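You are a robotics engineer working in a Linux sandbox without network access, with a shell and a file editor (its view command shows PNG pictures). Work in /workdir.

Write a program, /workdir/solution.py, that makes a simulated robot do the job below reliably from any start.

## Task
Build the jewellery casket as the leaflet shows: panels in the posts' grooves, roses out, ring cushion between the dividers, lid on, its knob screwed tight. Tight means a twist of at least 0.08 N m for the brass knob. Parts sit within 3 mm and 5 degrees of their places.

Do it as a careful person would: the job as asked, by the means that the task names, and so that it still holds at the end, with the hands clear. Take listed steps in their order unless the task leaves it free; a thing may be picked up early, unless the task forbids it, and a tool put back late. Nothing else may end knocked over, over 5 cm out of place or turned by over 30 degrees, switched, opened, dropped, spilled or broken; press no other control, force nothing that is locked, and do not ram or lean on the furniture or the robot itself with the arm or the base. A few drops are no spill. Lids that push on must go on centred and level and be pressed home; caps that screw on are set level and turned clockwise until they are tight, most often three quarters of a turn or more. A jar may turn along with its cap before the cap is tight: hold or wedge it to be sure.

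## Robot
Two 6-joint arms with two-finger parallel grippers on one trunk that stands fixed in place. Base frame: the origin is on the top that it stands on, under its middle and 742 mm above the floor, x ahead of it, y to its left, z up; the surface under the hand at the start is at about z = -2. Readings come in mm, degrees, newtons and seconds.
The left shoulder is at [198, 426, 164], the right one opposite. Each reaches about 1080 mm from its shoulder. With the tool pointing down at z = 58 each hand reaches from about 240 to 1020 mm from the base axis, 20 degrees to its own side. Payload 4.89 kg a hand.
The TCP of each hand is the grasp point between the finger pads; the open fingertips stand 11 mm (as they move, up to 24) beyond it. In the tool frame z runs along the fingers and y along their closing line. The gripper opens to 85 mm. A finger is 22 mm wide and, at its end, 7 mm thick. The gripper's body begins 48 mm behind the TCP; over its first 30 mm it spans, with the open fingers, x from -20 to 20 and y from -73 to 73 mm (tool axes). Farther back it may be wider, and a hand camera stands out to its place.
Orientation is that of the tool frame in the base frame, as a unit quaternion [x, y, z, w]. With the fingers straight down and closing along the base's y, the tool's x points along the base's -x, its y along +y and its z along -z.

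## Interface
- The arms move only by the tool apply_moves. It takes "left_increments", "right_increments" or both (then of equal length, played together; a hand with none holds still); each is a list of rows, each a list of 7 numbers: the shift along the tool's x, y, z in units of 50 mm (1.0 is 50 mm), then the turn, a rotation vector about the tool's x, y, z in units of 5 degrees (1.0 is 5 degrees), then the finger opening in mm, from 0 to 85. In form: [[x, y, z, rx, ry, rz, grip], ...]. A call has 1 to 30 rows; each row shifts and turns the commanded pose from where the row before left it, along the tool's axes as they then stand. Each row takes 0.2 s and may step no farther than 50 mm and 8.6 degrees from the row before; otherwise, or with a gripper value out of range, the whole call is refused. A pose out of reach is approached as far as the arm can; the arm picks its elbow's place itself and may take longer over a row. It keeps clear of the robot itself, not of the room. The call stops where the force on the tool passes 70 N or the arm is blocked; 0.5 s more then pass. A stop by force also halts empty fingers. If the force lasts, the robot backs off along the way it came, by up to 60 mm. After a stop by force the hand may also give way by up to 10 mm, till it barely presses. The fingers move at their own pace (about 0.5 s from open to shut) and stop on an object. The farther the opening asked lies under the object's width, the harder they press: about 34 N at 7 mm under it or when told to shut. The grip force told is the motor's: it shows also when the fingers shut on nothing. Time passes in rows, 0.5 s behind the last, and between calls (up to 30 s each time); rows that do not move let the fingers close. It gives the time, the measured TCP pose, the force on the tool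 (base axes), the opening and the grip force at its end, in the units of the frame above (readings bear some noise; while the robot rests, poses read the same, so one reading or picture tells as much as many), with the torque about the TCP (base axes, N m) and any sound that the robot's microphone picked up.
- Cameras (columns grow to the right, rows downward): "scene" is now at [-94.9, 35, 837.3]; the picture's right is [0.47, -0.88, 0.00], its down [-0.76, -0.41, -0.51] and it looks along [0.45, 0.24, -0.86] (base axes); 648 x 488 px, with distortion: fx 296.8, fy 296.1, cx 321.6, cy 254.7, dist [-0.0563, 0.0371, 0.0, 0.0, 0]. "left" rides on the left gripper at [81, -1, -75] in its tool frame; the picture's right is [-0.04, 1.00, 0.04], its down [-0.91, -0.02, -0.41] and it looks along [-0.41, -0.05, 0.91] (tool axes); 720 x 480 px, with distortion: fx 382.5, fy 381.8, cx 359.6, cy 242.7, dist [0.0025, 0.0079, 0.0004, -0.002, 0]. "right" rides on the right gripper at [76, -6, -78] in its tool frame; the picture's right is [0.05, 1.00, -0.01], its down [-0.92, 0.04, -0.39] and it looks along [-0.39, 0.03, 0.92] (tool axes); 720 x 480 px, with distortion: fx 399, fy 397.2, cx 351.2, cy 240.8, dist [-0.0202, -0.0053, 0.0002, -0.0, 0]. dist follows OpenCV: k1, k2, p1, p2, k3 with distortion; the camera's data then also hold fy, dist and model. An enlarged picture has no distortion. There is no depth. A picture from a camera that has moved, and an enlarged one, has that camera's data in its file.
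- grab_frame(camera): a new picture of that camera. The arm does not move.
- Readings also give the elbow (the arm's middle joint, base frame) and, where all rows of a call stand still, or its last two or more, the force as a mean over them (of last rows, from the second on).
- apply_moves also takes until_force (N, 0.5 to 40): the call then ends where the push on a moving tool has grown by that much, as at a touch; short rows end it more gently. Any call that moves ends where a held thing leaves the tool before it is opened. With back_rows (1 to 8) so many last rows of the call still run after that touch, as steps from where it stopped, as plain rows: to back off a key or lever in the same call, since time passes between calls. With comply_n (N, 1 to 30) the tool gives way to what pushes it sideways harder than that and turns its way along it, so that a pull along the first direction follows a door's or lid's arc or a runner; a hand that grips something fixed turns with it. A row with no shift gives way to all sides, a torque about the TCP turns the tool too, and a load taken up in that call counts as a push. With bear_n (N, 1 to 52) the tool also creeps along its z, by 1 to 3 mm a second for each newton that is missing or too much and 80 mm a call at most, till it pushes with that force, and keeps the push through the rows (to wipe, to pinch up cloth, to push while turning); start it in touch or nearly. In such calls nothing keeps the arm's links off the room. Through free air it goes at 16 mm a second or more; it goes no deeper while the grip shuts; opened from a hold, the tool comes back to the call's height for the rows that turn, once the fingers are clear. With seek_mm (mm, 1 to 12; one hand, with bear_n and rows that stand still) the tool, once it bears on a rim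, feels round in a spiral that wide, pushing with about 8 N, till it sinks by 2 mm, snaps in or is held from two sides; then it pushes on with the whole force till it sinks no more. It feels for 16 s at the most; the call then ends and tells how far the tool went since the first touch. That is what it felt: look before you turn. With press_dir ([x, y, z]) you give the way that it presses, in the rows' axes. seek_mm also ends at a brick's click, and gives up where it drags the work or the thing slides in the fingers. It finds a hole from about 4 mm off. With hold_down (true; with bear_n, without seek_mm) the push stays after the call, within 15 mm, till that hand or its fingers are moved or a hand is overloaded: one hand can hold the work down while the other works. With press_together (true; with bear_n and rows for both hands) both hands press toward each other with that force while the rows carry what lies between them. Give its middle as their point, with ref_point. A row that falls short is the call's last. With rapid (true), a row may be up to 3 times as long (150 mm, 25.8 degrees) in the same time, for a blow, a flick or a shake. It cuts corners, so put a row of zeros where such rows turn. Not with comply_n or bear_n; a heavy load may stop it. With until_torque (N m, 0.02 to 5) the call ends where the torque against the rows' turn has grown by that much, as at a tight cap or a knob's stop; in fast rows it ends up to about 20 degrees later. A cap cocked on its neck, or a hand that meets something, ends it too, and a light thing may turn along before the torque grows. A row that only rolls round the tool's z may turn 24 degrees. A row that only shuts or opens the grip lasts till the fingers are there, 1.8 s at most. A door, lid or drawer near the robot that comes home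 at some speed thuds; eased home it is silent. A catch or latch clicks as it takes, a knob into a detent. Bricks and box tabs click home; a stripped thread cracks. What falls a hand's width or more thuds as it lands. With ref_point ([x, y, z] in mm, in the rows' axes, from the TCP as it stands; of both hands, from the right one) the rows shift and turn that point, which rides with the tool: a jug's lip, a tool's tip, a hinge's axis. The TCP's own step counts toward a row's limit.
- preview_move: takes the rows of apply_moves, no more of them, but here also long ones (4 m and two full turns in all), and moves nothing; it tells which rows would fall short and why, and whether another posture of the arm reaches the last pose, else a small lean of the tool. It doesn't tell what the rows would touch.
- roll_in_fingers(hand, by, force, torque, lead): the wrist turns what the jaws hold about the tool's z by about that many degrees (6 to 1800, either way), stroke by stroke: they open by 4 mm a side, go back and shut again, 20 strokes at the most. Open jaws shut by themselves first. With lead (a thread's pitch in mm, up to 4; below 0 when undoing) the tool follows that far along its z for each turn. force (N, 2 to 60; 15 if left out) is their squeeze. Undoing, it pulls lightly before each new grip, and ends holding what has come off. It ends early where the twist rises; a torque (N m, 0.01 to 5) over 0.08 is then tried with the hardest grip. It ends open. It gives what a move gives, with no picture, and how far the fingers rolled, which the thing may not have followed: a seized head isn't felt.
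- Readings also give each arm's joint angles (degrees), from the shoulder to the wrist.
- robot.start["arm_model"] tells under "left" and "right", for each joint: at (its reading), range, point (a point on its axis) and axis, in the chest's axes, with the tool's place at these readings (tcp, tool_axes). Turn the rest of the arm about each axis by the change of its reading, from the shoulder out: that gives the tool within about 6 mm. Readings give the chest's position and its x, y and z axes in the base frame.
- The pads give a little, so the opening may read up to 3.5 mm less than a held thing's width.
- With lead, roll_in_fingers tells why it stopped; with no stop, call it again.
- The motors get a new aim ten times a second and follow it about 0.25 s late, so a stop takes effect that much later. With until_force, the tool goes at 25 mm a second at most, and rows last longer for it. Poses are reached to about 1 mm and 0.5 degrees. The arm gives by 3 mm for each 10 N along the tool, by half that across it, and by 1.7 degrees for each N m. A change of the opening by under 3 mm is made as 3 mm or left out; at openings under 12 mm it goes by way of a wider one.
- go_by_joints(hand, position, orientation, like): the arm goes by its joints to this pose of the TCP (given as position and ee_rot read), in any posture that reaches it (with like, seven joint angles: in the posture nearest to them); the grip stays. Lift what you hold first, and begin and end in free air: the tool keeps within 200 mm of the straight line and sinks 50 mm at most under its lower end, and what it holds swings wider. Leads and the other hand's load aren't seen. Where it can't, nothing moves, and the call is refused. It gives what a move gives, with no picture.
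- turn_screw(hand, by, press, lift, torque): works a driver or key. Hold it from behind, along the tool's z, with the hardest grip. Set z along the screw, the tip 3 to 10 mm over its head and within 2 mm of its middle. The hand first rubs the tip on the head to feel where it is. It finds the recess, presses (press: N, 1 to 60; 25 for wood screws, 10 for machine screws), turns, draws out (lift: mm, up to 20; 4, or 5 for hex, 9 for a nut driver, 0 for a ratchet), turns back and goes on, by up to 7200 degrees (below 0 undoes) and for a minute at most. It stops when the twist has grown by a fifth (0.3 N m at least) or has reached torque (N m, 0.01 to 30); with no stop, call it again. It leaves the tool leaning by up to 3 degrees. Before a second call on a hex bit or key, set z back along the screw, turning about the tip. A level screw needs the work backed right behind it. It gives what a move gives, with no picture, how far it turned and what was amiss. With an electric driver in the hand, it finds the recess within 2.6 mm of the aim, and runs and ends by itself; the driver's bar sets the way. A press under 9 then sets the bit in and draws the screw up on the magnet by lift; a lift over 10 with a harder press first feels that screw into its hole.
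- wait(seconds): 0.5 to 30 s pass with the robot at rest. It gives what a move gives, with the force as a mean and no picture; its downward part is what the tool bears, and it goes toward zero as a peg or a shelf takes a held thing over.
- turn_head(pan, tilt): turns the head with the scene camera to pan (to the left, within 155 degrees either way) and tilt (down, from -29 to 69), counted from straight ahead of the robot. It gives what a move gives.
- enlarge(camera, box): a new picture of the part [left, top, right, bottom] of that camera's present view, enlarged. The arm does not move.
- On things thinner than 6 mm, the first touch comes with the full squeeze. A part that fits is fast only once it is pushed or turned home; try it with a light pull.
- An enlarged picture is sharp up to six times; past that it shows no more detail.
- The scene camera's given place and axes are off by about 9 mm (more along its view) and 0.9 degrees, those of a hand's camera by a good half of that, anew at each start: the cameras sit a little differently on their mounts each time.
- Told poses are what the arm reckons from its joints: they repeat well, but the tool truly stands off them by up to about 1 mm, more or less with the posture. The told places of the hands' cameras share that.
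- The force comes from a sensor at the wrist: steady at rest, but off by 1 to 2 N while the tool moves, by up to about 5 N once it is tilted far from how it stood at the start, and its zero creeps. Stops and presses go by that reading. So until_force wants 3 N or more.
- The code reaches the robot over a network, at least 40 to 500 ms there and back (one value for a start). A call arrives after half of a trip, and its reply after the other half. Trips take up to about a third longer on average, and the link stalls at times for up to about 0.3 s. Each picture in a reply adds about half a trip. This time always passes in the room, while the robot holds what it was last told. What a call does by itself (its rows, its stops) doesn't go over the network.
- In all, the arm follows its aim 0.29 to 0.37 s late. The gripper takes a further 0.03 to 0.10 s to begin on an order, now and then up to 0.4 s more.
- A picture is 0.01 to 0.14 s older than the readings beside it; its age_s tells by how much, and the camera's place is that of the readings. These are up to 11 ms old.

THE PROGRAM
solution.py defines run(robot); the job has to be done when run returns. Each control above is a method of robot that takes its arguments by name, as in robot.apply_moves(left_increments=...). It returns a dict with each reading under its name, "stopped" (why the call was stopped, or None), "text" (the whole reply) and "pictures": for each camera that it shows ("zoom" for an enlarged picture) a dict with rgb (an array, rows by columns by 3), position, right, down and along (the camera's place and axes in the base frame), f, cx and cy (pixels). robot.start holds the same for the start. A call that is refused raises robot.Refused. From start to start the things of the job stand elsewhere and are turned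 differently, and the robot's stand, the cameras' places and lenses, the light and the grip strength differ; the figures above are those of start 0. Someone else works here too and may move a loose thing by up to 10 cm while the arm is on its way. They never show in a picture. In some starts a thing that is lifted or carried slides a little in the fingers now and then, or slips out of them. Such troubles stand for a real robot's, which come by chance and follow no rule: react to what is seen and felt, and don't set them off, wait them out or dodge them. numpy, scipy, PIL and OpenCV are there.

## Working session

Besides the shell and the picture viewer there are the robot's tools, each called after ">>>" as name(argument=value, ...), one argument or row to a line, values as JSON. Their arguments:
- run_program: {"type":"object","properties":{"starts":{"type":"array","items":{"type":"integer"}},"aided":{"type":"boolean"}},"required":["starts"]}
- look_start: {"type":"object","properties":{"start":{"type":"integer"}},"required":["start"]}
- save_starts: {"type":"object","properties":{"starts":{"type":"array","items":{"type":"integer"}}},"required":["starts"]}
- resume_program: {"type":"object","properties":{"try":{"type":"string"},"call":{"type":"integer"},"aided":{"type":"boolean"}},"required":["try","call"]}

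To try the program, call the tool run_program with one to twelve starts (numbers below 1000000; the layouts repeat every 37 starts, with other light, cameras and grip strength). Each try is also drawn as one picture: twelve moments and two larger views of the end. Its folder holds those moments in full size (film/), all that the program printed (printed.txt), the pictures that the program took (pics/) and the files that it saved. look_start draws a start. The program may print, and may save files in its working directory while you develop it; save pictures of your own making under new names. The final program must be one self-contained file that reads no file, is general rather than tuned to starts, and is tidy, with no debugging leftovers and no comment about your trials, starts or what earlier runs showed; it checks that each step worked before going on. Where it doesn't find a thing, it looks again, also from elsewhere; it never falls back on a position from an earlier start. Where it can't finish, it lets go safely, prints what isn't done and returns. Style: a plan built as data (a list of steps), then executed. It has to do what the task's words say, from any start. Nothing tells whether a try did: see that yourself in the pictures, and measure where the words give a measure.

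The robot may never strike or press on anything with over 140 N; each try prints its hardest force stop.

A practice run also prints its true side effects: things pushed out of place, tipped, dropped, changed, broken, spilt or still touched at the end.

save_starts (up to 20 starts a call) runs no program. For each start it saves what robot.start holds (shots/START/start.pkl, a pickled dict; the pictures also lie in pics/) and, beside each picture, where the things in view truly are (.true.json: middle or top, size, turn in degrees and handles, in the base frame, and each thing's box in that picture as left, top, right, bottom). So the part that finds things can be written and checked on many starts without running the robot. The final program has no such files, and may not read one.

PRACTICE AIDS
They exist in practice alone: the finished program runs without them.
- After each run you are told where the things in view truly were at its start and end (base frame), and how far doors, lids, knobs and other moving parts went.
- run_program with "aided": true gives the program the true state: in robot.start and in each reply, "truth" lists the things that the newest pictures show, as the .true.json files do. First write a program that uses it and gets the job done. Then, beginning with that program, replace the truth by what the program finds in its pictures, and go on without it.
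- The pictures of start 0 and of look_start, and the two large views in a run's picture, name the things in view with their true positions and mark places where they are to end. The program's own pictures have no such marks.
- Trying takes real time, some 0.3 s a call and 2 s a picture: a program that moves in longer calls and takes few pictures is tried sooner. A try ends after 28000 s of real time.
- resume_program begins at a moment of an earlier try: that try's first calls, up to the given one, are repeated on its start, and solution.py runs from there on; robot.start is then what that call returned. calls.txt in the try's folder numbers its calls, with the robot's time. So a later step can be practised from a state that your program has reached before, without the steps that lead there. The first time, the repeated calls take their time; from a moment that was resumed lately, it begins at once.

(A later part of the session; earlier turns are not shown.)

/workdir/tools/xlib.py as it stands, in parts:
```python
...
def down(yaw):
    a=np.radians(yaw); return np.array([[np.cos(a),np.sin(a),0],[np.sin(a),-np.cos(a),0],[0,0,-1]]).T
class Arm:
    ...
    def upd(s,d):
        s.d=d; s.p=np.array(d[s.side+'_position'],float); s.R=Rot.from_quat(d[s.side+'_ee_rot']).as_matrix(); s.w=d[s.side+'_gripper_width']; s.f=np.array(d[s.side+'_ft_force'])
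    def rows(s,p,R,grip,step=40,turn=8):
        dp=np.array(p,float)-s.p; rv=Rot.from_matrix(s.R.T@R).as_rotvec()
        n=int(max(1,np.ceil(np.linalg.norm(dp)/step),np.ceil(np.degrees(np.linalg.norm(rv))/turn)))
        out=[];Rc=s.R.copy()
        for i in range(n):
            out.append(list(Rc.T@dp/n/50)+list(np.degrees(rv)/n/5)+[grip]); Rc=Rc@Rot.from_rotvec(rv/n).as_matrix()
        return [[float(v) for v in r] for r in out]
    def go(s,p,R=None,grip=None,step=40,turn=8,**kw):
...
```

View /workdir/view/a.png

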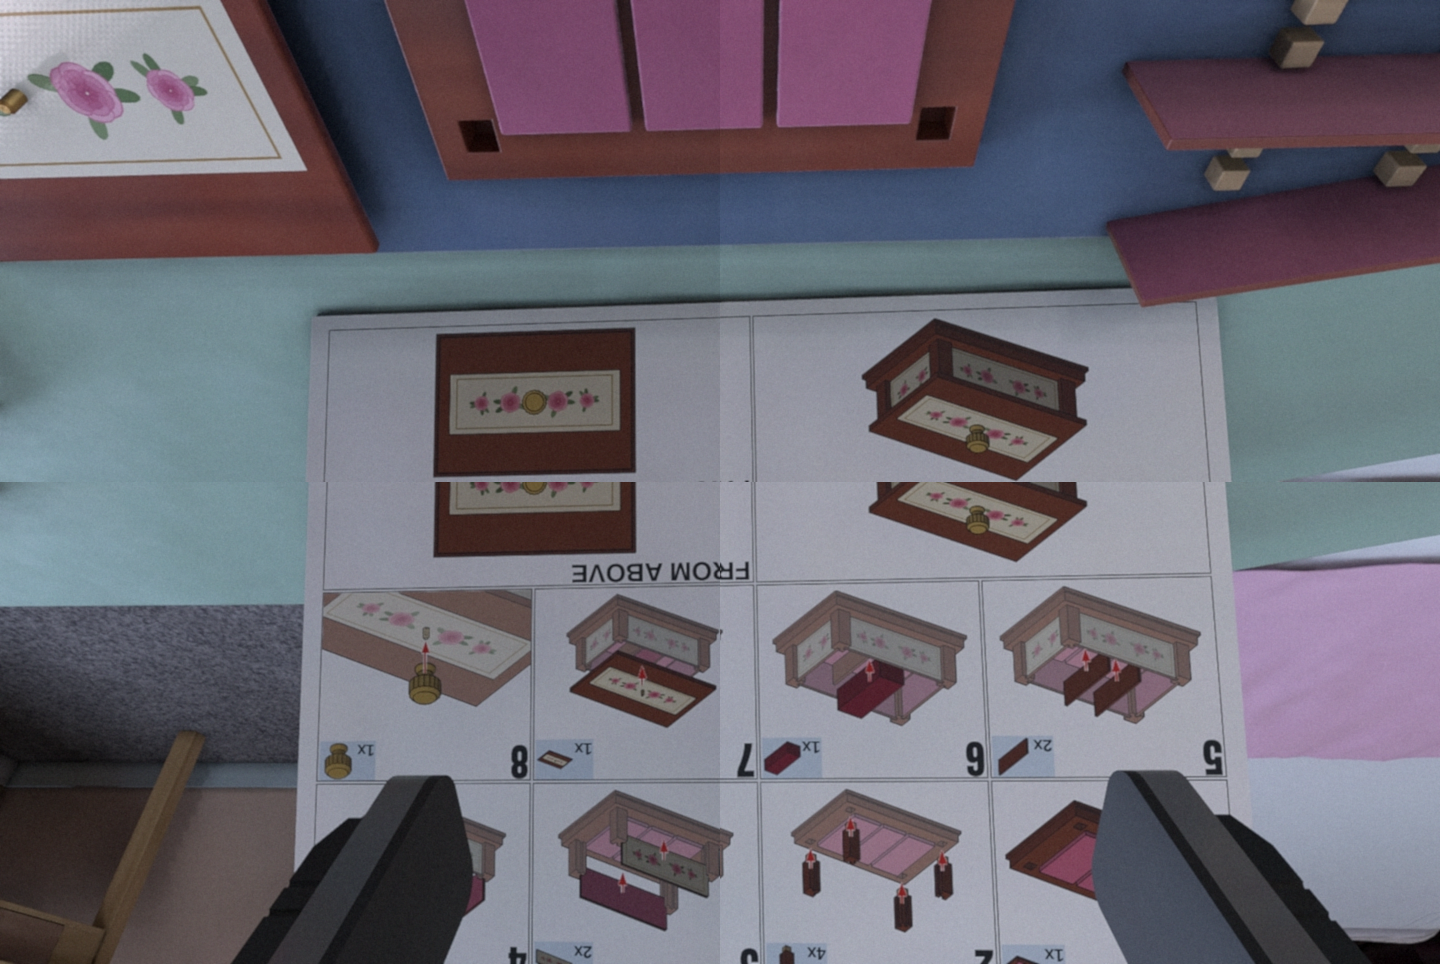

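View /workdir/view/b.png

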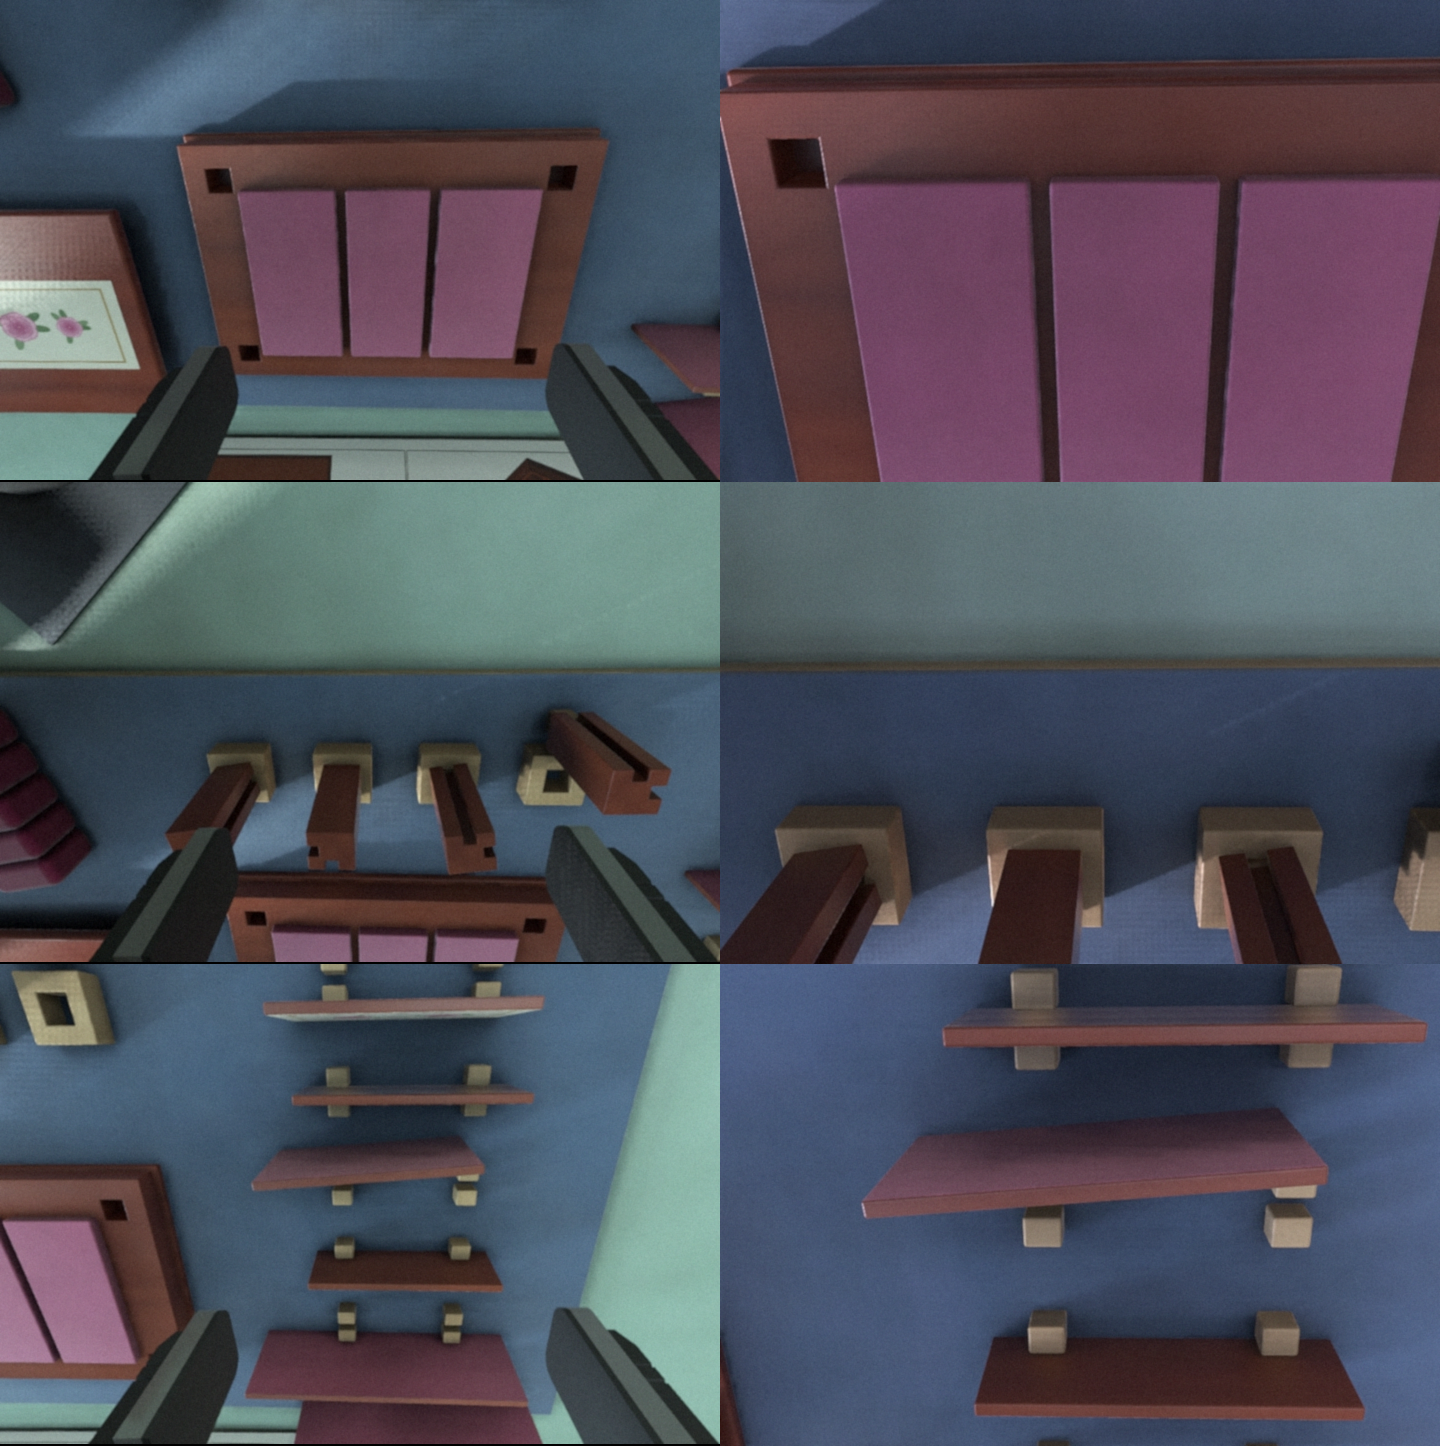

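View /workdir/view/c.png

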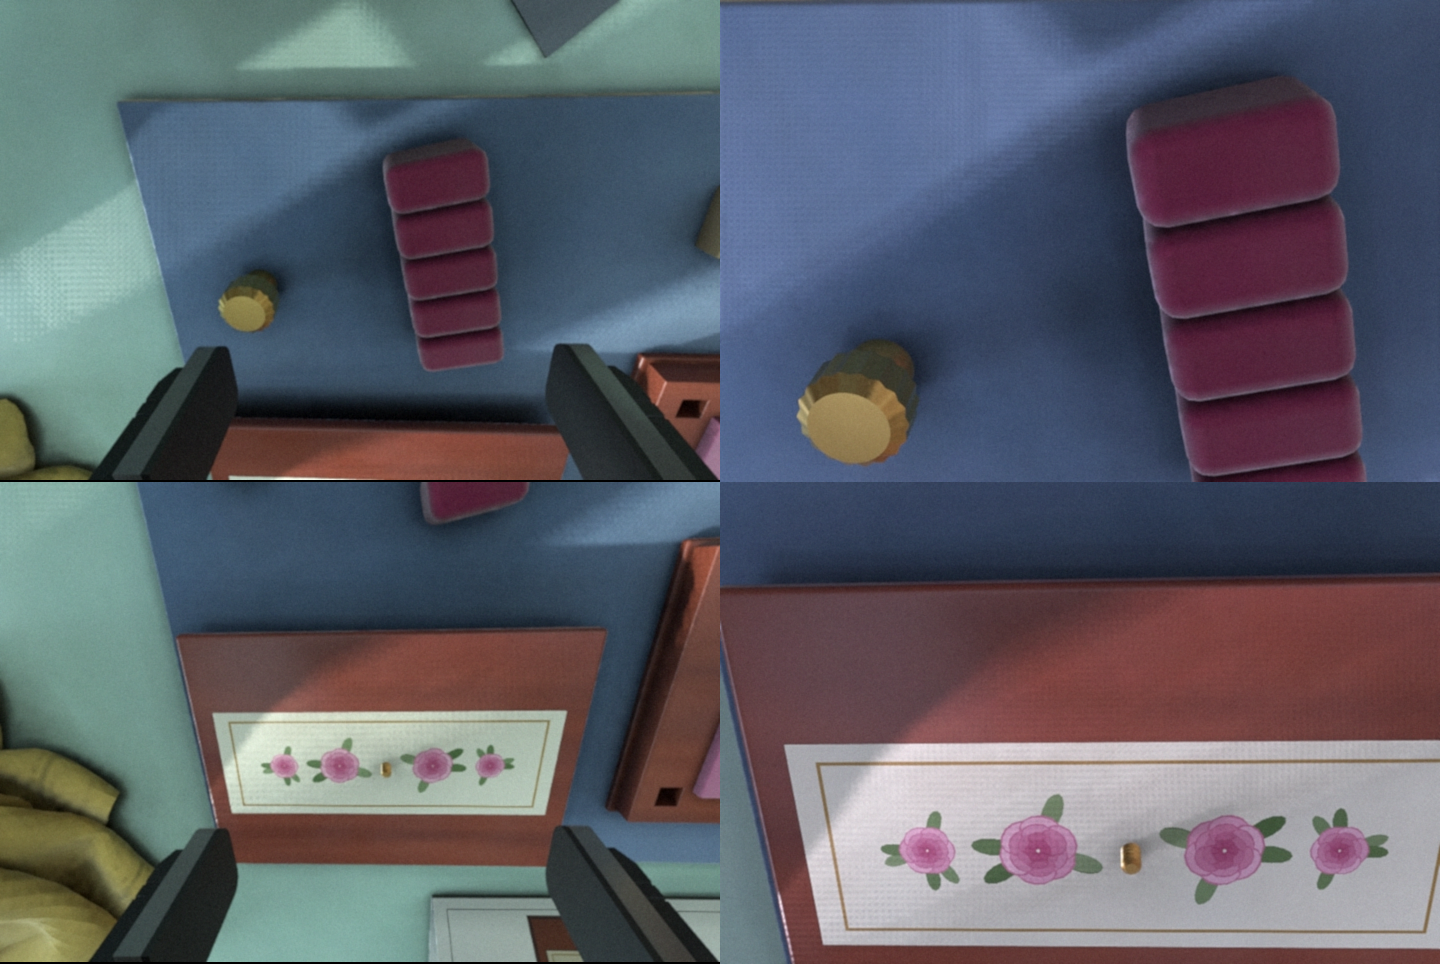

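```bash
cd /workdir && cat tools/xlib.py > solution.py; cat >> solution.py <<'E'
def Ry(a): return Rot.from_euler('y',a,degrees=True).as_matrix()
def Rx(a): return Rot.from_euler('x',a,degrees=True).as_matrix()
def run(robot):
    L=Arm(robot,'left'); Rr=Arm(robot,'right')
    log=[]
    def snap(tag,cam='left',box=None):
        d=robot.grab_frame(camera=cam) if box is None else robot.enlarge(camera=cam,box=[int(b) for b in box])
        p=list(d['pictures'].values())[0]; log.append((tag,cam,p,L.p.copy(),L.R.copy(),L.w)); return p
    def zoom(tag,cam,pt,half):
        p=snap(tag+'_full',cam); v=np.array(pt)-p['position']; z=v@p['along']
        u=p['cx']+p['f']*(v@p['right'])/z; w=p['cy']+p['f']*(v@p['down'])/z; h=max(60,p['f']*half/z)
        H,W=p['rgb'].shape[:2]
        u=np.clip(u,h,W-h); w=np.clip(w,h*2/3,H-h*2/3)
        try: snap(tag,cam,[u-h,w-h*2/3,u+h,w+h*2/3])
        except robot.Refused as e: print(e)
    def grip(w):
        L.grip=w; d=robot.apply_moves(left_increments=[[0,0,0,0,0,0,w]]); L.upd(d); print('grip',w,L.w,d['left_finger_force'],L.f,L.p,d['time'])
    Rr.go([400,-100,400])
    Rr.go([300,-130,260],down(250)@Ry(-100))
    L.go([400,500,330],down(160))
    c=np.array([425,321,31.])
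    for yaw,pitch,roll,dist in [(142,0,0,100),(82,0,0,100),(22,0,0,110),(202,0,0,100),(242,0,0,100),(142,0,0,200),(142,24,0,130),(142,-25,0,130),(142,0,25,130),(142,0,-25,130),(142,10,0,70)]:
        R=down(yaw)@Ry(pitch)@Rx(roll)
        D=dist+75
        cam=np.array([81,-1,-75]); al=np.array([-0.36,-0.05,0.93])
        L.go(c-R@(cam+al*D/0.93),R)
        snap('cal')
    for box in ([100,40,400,240],[330,40,630,240],[100,200,400,400],[330,200,630,400]): snap('plz',box=box)
    L.go([342,489,130],down(142),40)
    L.go([342,489,95],down(142),40); zoom('posttop','left',[342,489,69],22)
    L.go([342,489,70],down(142),40); snap('prepost'); grip(10); snap('post')
    L.go([342,489,200]); snap('post')
    d=robot.wait(seconds=1); print(d['left_ft_force'])
    L.go([350,30,360],down(160)); zoom('postside','right',[350,30,325],55)
    L.go([350,30,360],down(250)); zoom('postside','right',[350,30,325],55)
    L.go([350,30,420],down(115)); zoom('postside','right',[350,30,365],25)
    L.go([342,489,200],down(142)); L.go([342,489,78],down(142)); L.go([342,489,66],until_force=4); grip(40); L.go([342,489,150])
    L.go([158,167,120],down(142),45); L.go([158,167,42],down(142),45); snap('preknob'); grip(15); L.go([158,167,150]); snap('knob')
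    L.go([350,30,340],down(160)); zoom('knobside','right',[350,30,318],25)
    L.go([350,30,420],down(250)@Ry(30)); zoom('knobside','right',[346,20,395],25)
    L.go([158,167,150],down(142)); L.go([158,167,48],down(142)); L.go([158,167,36],until_force=4); grip(45); L.go([158,167,150])
    L.go([303,126,120],down(142),16);L.go([303,126,66],down(142),16); snap('prelid')
    d=robot.wait(seconds=1); print(d['left_ft_force'],d['left_moment'])
    L.go([303,126,44],step=2,until_force=4); L.go(L.p+[0,0,1.5]); grip(0); snap('lid')
    L.go([303,126,100],step=10); snap('lid')
    d=robot.wait(seconds=1); print(d['left_ft_force'],d['left_moment'])
    L.go([290,126,340],down(160),step=25); zoom('lidside','right',[290,126,310],120);zoom('lidside','right',[290,126,310],30)
    zoom('under','scene',[303,126,10],200)
    L.go([290,126,450],down(160),step=25); zoom('lidside','right',[290,126,420],120)
    L.go([303,126,100],down(142),step=25); L.go([303,126,62],down(142),step=10); L.go([303,126,44],step=2,until_force=4); grip(16); L.go([303,126,150])
    pickle.dump(log,open('log.pkl','wb'))
E
```

```text
(no output)
```

>>> run_program(
  starts=[0],
)

```text
start 0: the program ran to its end; ended at 114 s after 97 calls; force stops 0; side effects: none; picture: runs/004_start0/film.png
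truly, at the start (base frame, mm): corner post middle [342.0, 489.0, 38.0], turned 52.0 degrees; corner post middle [330.0, 432.0, 39.0], turned 60.0 degrees; corner post middle [297.0, 392.0, 39.0], turned -129.0 degrees; corner post middle [265.0, 352.0, 39.0], turned -30.0 degrees; long rose panel middle [597.0, 463.0, 32.0], turned 50.0 degrees; long rose panel middle [646.0, 444.0, 32.0], turned 61.0 degrees; short rose panel middle [496.0, 534.0, 32.0], turned 55.0 degrees; short rose panel middle [457.0, 583.0, 32.0], turned 51.0 degrees; divider middle [557.0, 508.0, 24.0], turned 51.0 degrees; divider middle [486.0, 566.0, 24.0], turned 51.0 degrees; ring cushion middle [197.0, 246.0, 22.0], turned 62.0 degrees; casket lid middle [303.0, 126.0, 28.0], turned 51.0 degrees; brass knob middle [158.0, 167.0, 20.0], turned 116.0 degrees; casket leaflet middle [625.0, 180.0, 131.0], turned -128.0 degrees; casket plinth middle [425.0, 321.0, 19.0], turned -129.0 degrees; yellow shorts middle [189.0, -118.0, 31.0], its own corners (two of the hem, then the upper outer ends) [[149.0, -153.0, -1.0], [244.0, -224.0, 0.0], [323.0, -148.0, 2.0], [224.0, -33.0, 1.0]], the middle of its top edge [260.0, -155.0, 0.0], 18% lying open
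truly, at the end (base frame, mm): corner post middle [343.0, 488.0, 38.0], turned 52.0 degrees; corner post middle [330.0, 432.0, 39.0], turned 60.0 degrees; corner post middle [297.0, 392.0, 39.0], turned -129.0 degrees; corner post middle [265.0, 352.0, 39.0], turned -30.0 degrees; long rose panel middle [597.0, 463.0, 32.0], turned 50.0 degrees; long rose panel middle [646.0, 444.0, 32.0], turned 61.0 degrees; short rose panel middle [496.0, 534.0, 32.0], turned 55.0 degrees; short rose panel middle [457.0, 583.0, 32.0], turned 51.0 degrees; divider middle [557.0, 508.0, 24.0], turned 51.0 degrees; divider middle [486.0, 566.0, 24.0], turned 51.0 degrees; ring cushion middle [197.0, 246.0, 22.0], turned 62.0 degrees; casket lid middle [304.0, 126.0, 28.0], turned 50.0 degrees; brass knob middle [157.0, 168.0, 20.0], turned 116.0 degrees; casket plinth middle [425.0, 321.0, 19.0], turned -129.0 degrees; blue work board middle [394.0, 346.0, 9.0], turned -129.0 degrees; yellow shorts middle [189.0, -118.0, 31.0], its own corners (two of the hem, then the upper outer ends) [[149.0, -153.0, -1.0], [244.0, -224.0, 0.0], [323.0, -148.0, 2.0], [224.0, -33.0, 1.0]], the middle of its top edge [260.0, -155.0, 0.0], 18% lying open
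8 167.4  42.2] 84.9
go left [158 167 150] -> [157.5 166.1 149.6] rot err [-0.11  0.04 -0.  ] F [-1.1 -0.3 -0.2] w 45.3 None [39.3, -33.5, 0.0, 142.4, 108.9, 89.8, 1.3] t 86.3 real 0.8 []
go left [303 126 120] -> [303.5 127.1 119.7] rot err [ 0.14 -0.29  0.44] F [-0.8 -0.1  0.1] w 16.4 None [29.8, -8.8, 0.0, 133.3, 124.2, 90.1, -7.9] t 88.1 real 1.3 []
go left [303 126  66] -> [302.5 126.   66.6] rot err [-0.03  0.25 -0.07] F [-0.3 -0.3 -0.3] w 16.4 None [29.9, -2.4, 0.0, 138.1, 135.8, 89.9, -8.2] t 89.2 real 0.7 []
[-0.2, -0.1, -0.4] [0.02, -0.04, 0.0]
go left [303 126  44] -> [302.9 126.   54.6] rot err [0. 0. 0.] F [-0.2  0.1  0.3] w 16.4 stopped in row 9 (left hand): the force on the tool changed by as much as was asked; the commanded pose now lies on the row's line, as far along as the tool got [29.8, -0.6, 0.0, 138.9, 138.5, 89.9, -8.2] t 93.3 real 2.2 []
go left [302.9 126.   56.1] -> [302.7 125.9  56. ] rot err [0. 0. 0.] F [-0.5 -0.2  0. ] w 16.4 None [29.8, -0.9, 0.0, 138.8, 138.2, 89.9, -8.2] t 94.2 real 1.4 []
grip 0 4.3 30.7 [-0.4 -0.2  0. ] [302.7 125.9  56. ] 95.4
go left [303 126 100] -> [303.2 125.7 100.2] rot err [ 0.04  0.11 -0.  ] F [-0.1 -0.5 -1.4] w 4.3 None [29.8, -6.8, 0.0, 135.3, 128.7, 89.9, -8.2] t 97.3 real 2.0 []
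[-0.3, -0.4, -1.6] [0.05, -0.05, 0.0]
go left [290 126 340] -> [290.  125.4 339.9] rot err [ 0.13  0.09 -0.04] F [-0.5 -0.3 -1.7] w 4.3 None [31.2, -19.6, 0.0, 107.0, 87.4, 90.2, 11.1] t 101.8 real 2.8 []
go left [290 126 450] -> [290.  126.5 450.1] rot err [ 0.13  0.09 -0.04] F [-0.2 -0.3 -1.9] w 4.3 None [31.0, -17.1, 0.0, 89.0, 72.0, 90.2, 10.9] t 104.3 real 1.8 []
go left [303 126 100] -> [301.7 125.3 100.6] rot err [-0.47  0.04 -0.17] F [-0.1 -0.5 -1.3] w 4.3 None [29.7, -7.0, 0.0, 135.3, 128.4, 89.5, -8.5] t 108.3 real 3.9 []
go left [303 126  62] -> [303.3 126.   62.5] rot err [ 0.22 -0.07 -0.17] F [ 0.  -0.4 -1.2] w 4.3 None [30.0, -1.6, 0.0, 138.1, 136.4, 90.2, -8.2] t 109.9 real 1.8 []
go left [303 126  44] -> [303.3 126.2  56.2] rot err [0. 0. 0.] F [-0.6 -0.5  0.6] w 4.3 stopped in row 6 (left hand): the force on the tool changed by as much as was asked; the commanded pose now lies on the row's line, as far along as the tool got [29.9, -0.7, 0.0, 138.5, 137.8, 90.2, -8.2] t 111.7 real 2.4 []
grip 16 16.1 0.0 [ 0.2 -0.7 -0.2] [303.3 126.2  56.2] 112.9
go left [303 126 150] -> [303.  126.1 150. ] rot err [0. 0. 0.] F [-0.4  0.  -0.3] w 16.1 None [30.0, -11.7, 0.0, 130.4, 118.7, 90.2, -8.2] t 114.2 real 0.8 []
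```

```bash
cd /workdir; grep -E "^grip|stopped|^\[" runs/004_start0/printed.txt | cut -c1-140; ls runs/004_start0; cat > tools/showlog.py <<'E'
import pickle,sys,cv2,numpy as np
log=pickle.load(open(sys.argv[1],'rb'));tags=sys.argv[4:];n=int(sys.argv[3])
ims=[]
for i,l in enumerate(log):
    if l[0] in tags or str(i) in tags:
        im=l[2]['rgb'][:,:,::-1].copy(); cv2.putText(im,f'{i} {l[0]}',(10,25),0,0.7,(0,255,255),2); ims.append(im)
h=max(i.shape[0] for i in ims);w=max(i.shape[1] for i in ims)
ims=[np.pad(i,((0,h-i.shape[0]),(0,w-i.shape[1]),(0,0))) for i in ims]
while len(ims)%n: ims.append(ims[0]*0)
cv2.imwrite(sys.argv[2],np.vstack([np.hstack(ims[i:i+n]) for i in range(0,len(ims),n)]))
E
python3 tools/showlog.py runs/004_start0/log.pkl view/a.png 3 postside knobside lidside under; python3 tools/showlog.py runs/004_start0/log.pkl view/b.png 3 posttop prepost post preknob knob prelid lid
```

```text
grip 10 18.0 23.0 [-0.3  0.   0.8] [342.1 489.9  69.8] 39.8
[0.2, 0.3, -0.3]
go left [342 489  66] -> [342.3 489.2  69.7] rot err [-0.11  0.04  0.  ] F [-0.5  0.1  0.7] w 18.0 stopped in row 1 (left hand): the force o
grip 40 40.0 0.0 [-0.7  0.  -0.1] [342.3 489.2  69.6] 62.3
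grip 15 23.6 33.2 [-0.4 -0.4 -0.6] [158.5 167.4  42.5] 70.0
go left [158 167  36] -> [157.9 167.2  42.2] rot err [ 0.07 -0.15  0.  ] F [-0.4 -0.6  0.6] w 23.6 stopped in row 1 (left hand): the force o
grip 45 45.3 0.0 [-0.6  0.  -0.1] [157.8 167.4  42.2] 84.9
[-0.2, -0.1, -0.4] [0.02, -0.04, 0.0]
go left [303 126  44] -> [302.9 126.   54.6] rot err [0. 0. 0.] F [-0.2  0.1  0.3] w 16.4 stopped in row 9 (left hand): the force on the too
grip 0 4.3 30.7 [-0.4 -0.2  0. ] [302.7 125.9  56. ] 95.4
[-0.3, -0.4, -1.6] [0.05, -0.05, 0.0]
go left [303 126  44] -> [303.3 126.2  56.2] rot err [0. 0. 0.] F [-0.6 -0.5  0.6] w 4.3 stopped in row 6 (left hand): the force on the tool
grip 16 16.1 0.0 [ 0.2 -0.7 -0.2] [303.3 126.2  56.2] 112.9
calls.txt
film
film.png
log.pkl
pics
printed.txt
solution.py
```

View /workdir/view/a.png

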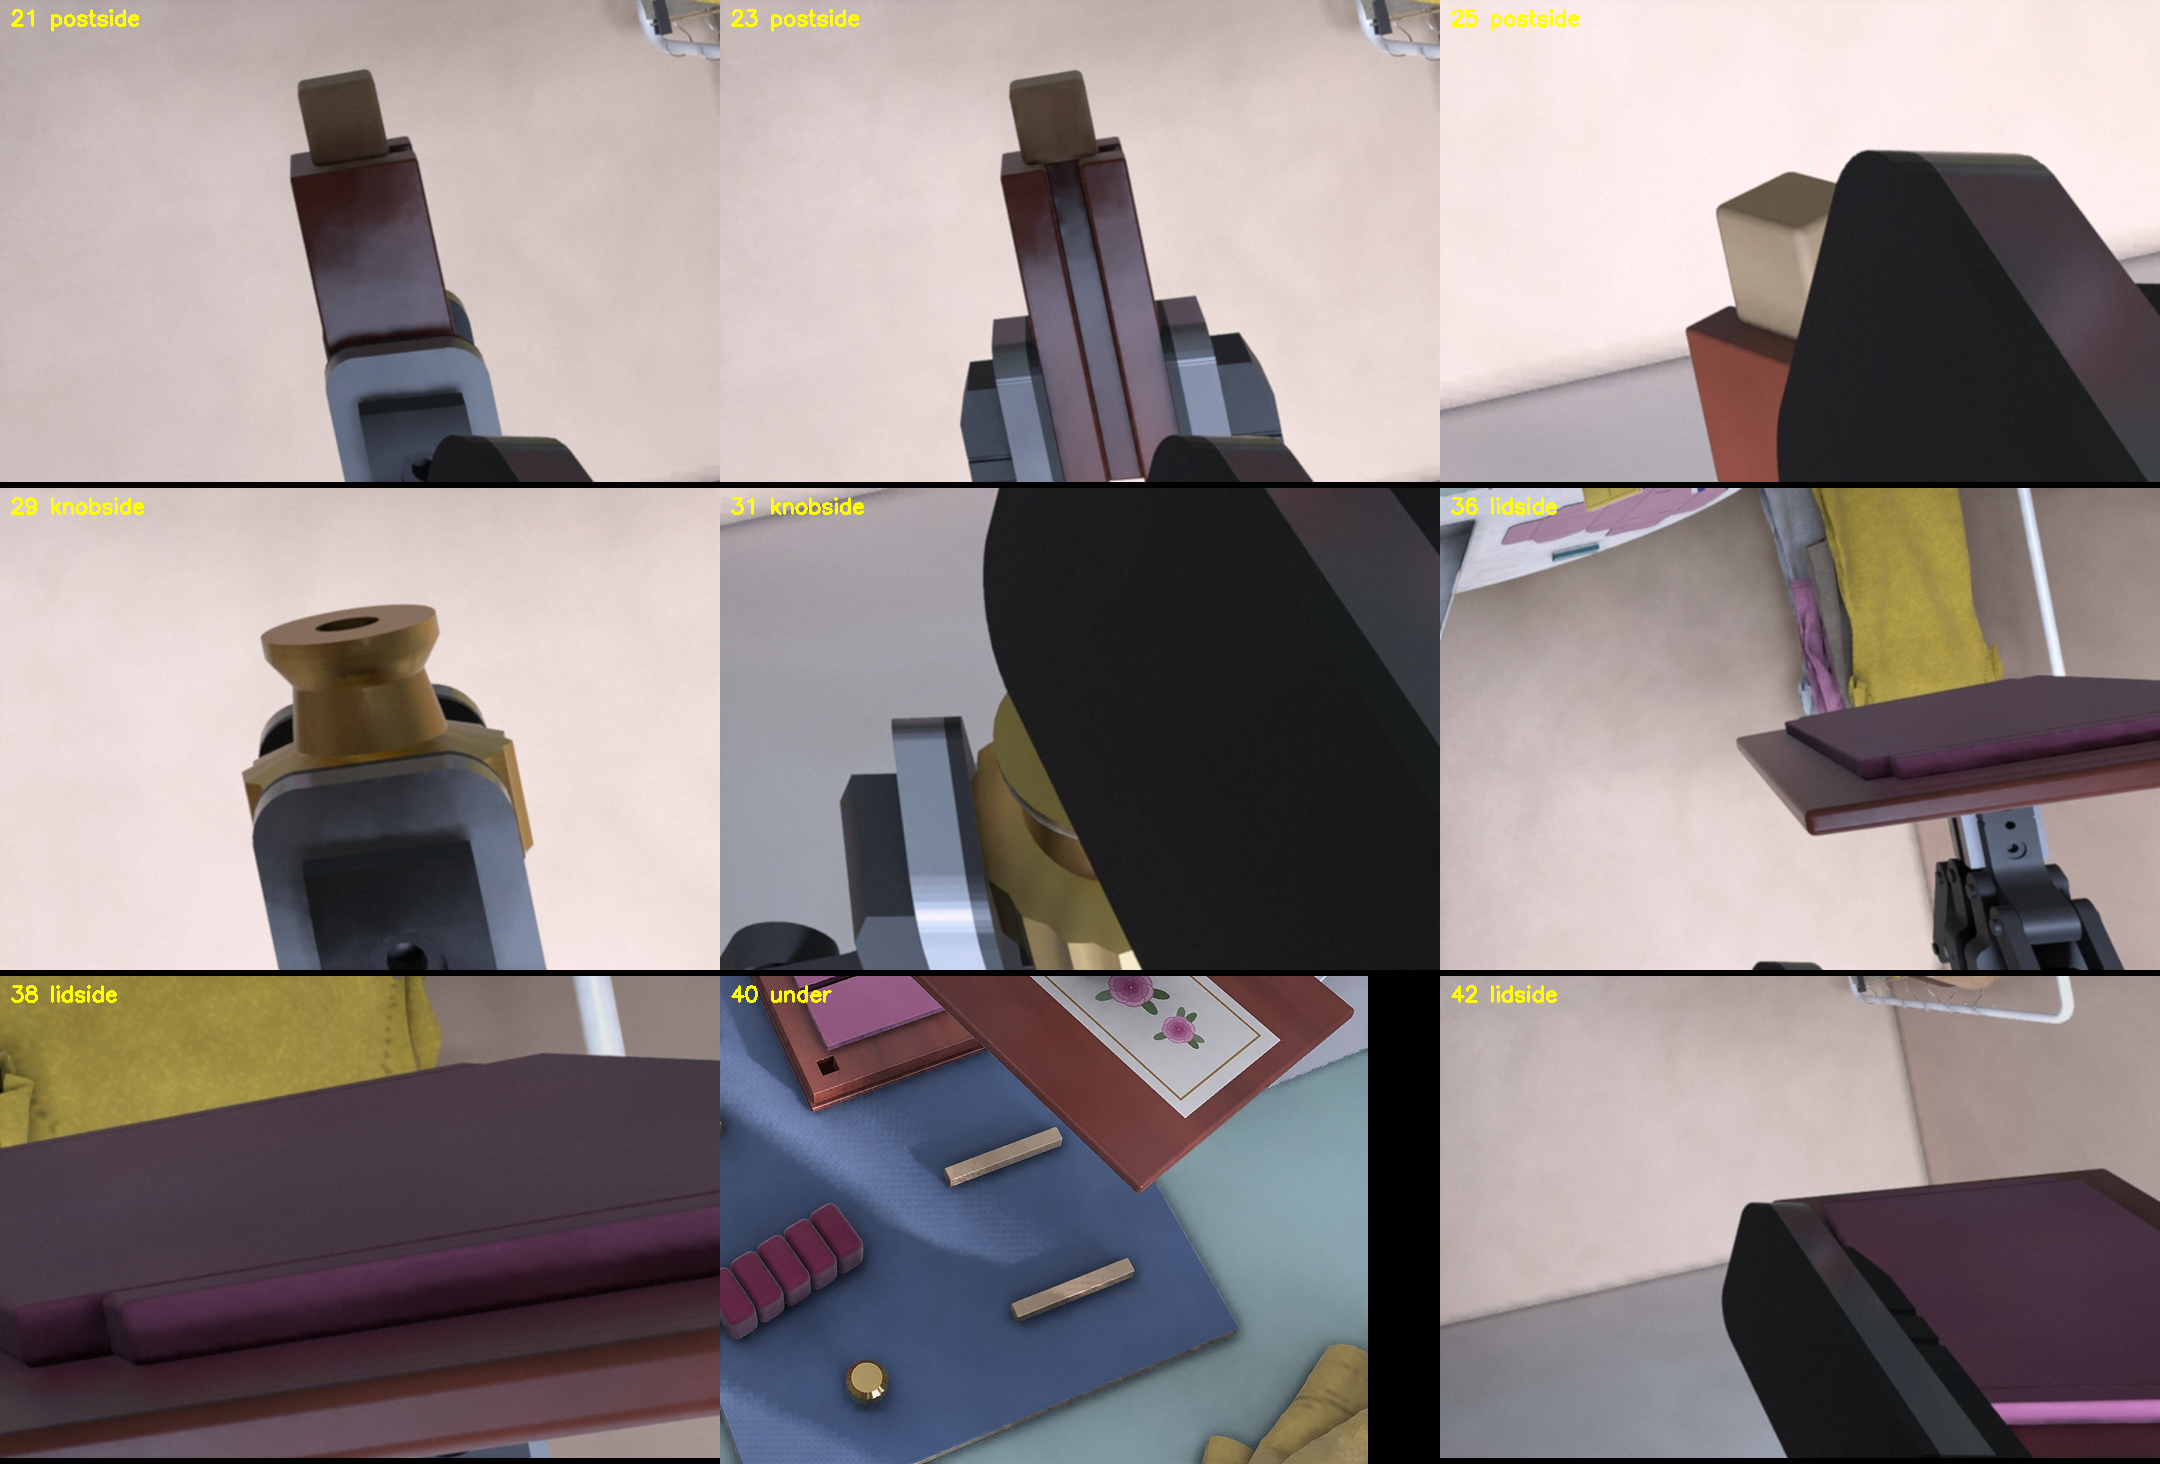

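View /workdir/view/b.png

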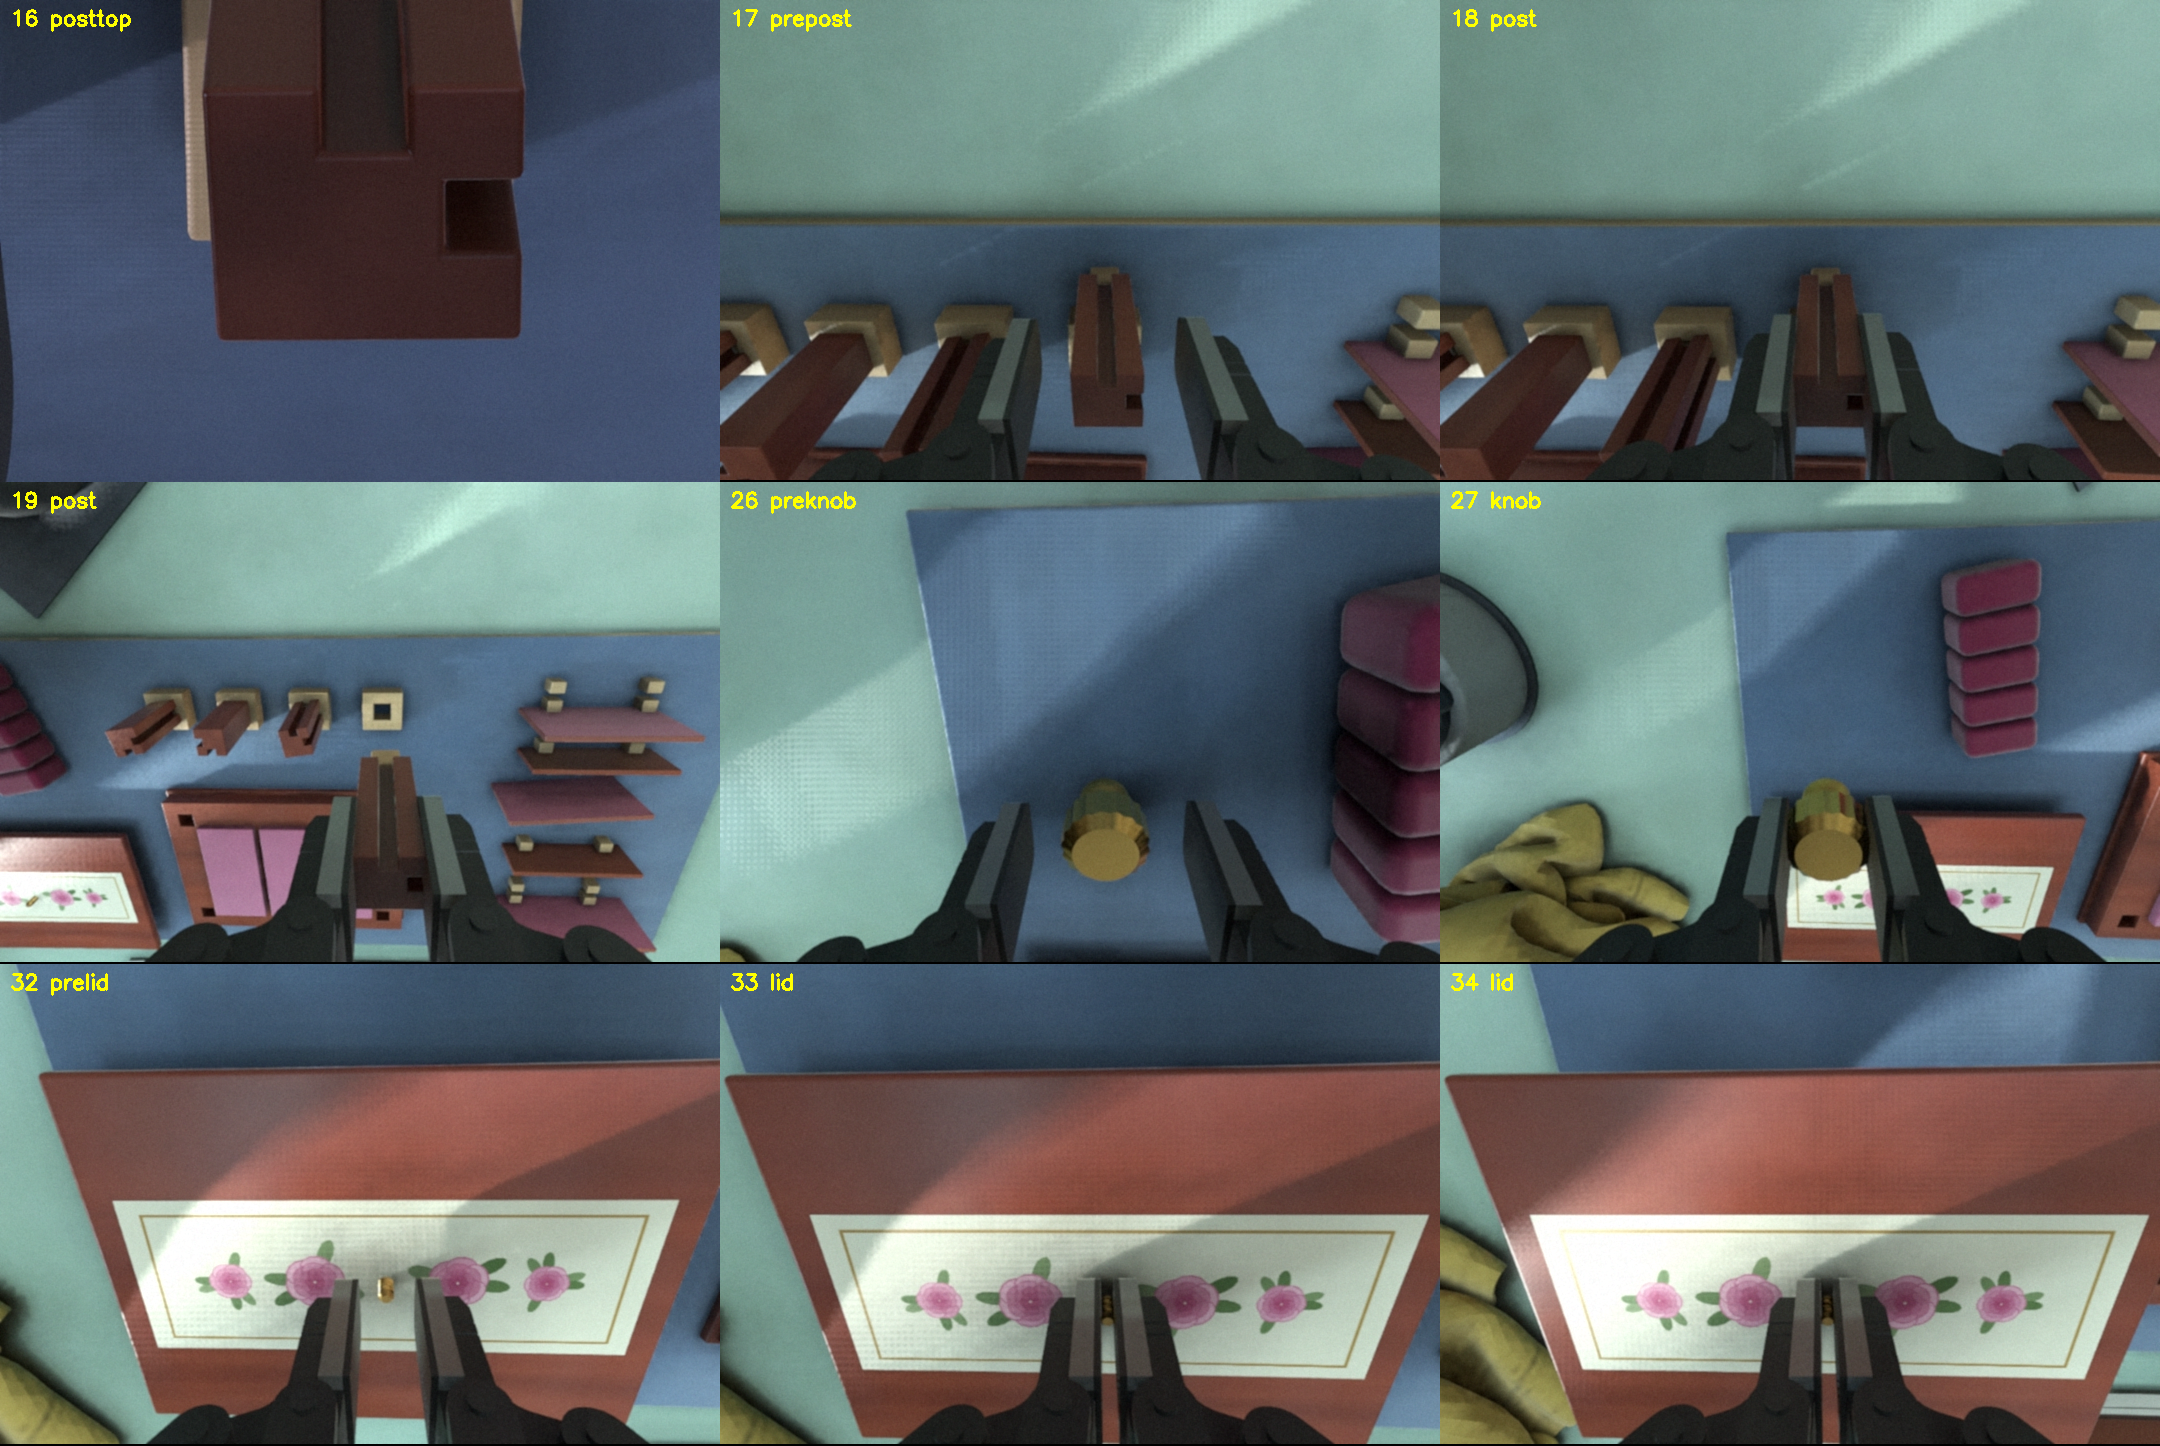

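```bash
cd /workdir && cat tools/xlib.py > solution.py; cat >> solution.py <<'E'
def Ry(a): return Rot.from_euler('y',a,degrees=True).as_matrix()
def Rx(a): return Rot.from_euler('x',a,degrees=True).as_matrix()
def run(robot):
    L=Arm(robot,'left'); Rr=Arm(robot,'right')
    log=[]; truth={}
    def snap(tag,cam='left',box=None):
        d=robot.grab_frame(camera=cam) if box is None else robot.enlarge(camera=cam,box=[int(b) for b in box])
        for t in d['truth']: truth[(t['name'],tuple(t.get('centre',[0])))]=t
        p=list(d['pictures'].values())[0]; log.append((tag,cam,p,L.p.copy(),L.R.copy(),L.w)); return p
    def still():
        d=robot.wait(seconds=0.5); L.upd(d); print('  wait',L.p,d['left_ee_rot'])
    Rr.go([Rr.p[0],Rr.p[1],400]); Rr.go([450,-400,400])
    L.go([L.p[0],L.p[1],420]); 
    L.go([400,300,450],down(135)@Ry(24)); snap('over')
    T={t['name']:t for t in truth.values()}
    c=np.array(T['casket lid']['centre'])+[0,0,3]
    cam=np.array([81,-1,-75]); al=np.array([-0.36,-0.0,0.93])
    for yaw,pitch,roll,dist in [(135,0,0,200),(75,0,0,130),(15,0,0,150),(195,0,0,130),(255,0,0,150),(135,0,0,90),(135,24,0,130),(135,-15,0,130),(135,10,22,130),(135,10,-22,130)]:
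        R=down(yaw)@Ry(pitch)@Rx(roll)
        L.go(c-R@(cam+al*(dist+75)/0.93),R); still()
        snap('cal')
    for k in range(3):
        tgt=L.p+[3,-2,4]
        for i in range(3): L.go(tgt)
    pl=T['casket plinth']; a=np.radians(pl['yaw']%180); u=np.array([np.cos(a),np.sin(a),0]); v=np.array([u[1],-u[0],0]); yaw=np.degrees(a)+90
    pc=np.array(pl['centre']); pc[2]=pl['foot_top_z'][0]
    R=down(yaw)@Ry(24)
    for uu,vs in ((-230,(70,-40,-150)),(-80,(-130,-40,70)),(80,(70,-40,-150)),(225,(-160,-110,-60,-10,40,90))):
        for vv in vs:
            L.go(pc+u*uu+v*vv+[0,0,270]-R@cam,R); still(); snap('survey')
    for yw,off in ((0,(0,-25,125)),(0,(-76,-50,100)),(0,(76,-50,100)),(-90,(0,0,140)),(90,(0,0,140))):
        L.go(pc+u*off[0]+v*off[1]+[0,0,off[2]],down(yaw+yw*0.99)); still(); snap('plinth')
    L.go(pc+[0,0,140],down(yaw))
    for r in (240,220,200,185,170):
      for pitch in (0,15,25):
        out=[]
        for yw in (45,135,225,300):
            d=np.array([0.707,-0.707,0]); p=np.array([60,420,65])+d*r
            Rt=Rot.from_rotvec(np.cross([0,0,1],d)*np.radians(pitch)).as_matrix()@down(yw)
            res=robot.preview_move(left_increments=L.rows(p,Rt,40,60,20)); out.append(res['text'][:200])
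        print(r,pitch,out)
    print({k:v for k,v in res.items() if k!='truth'})
    pickle.dump(log,open('log.pkl','wb')); pickle.dump(list(truth.values()),open('truth.pkl','wb'))
    print('.'*3000)
E
```

```text
(no output)
```

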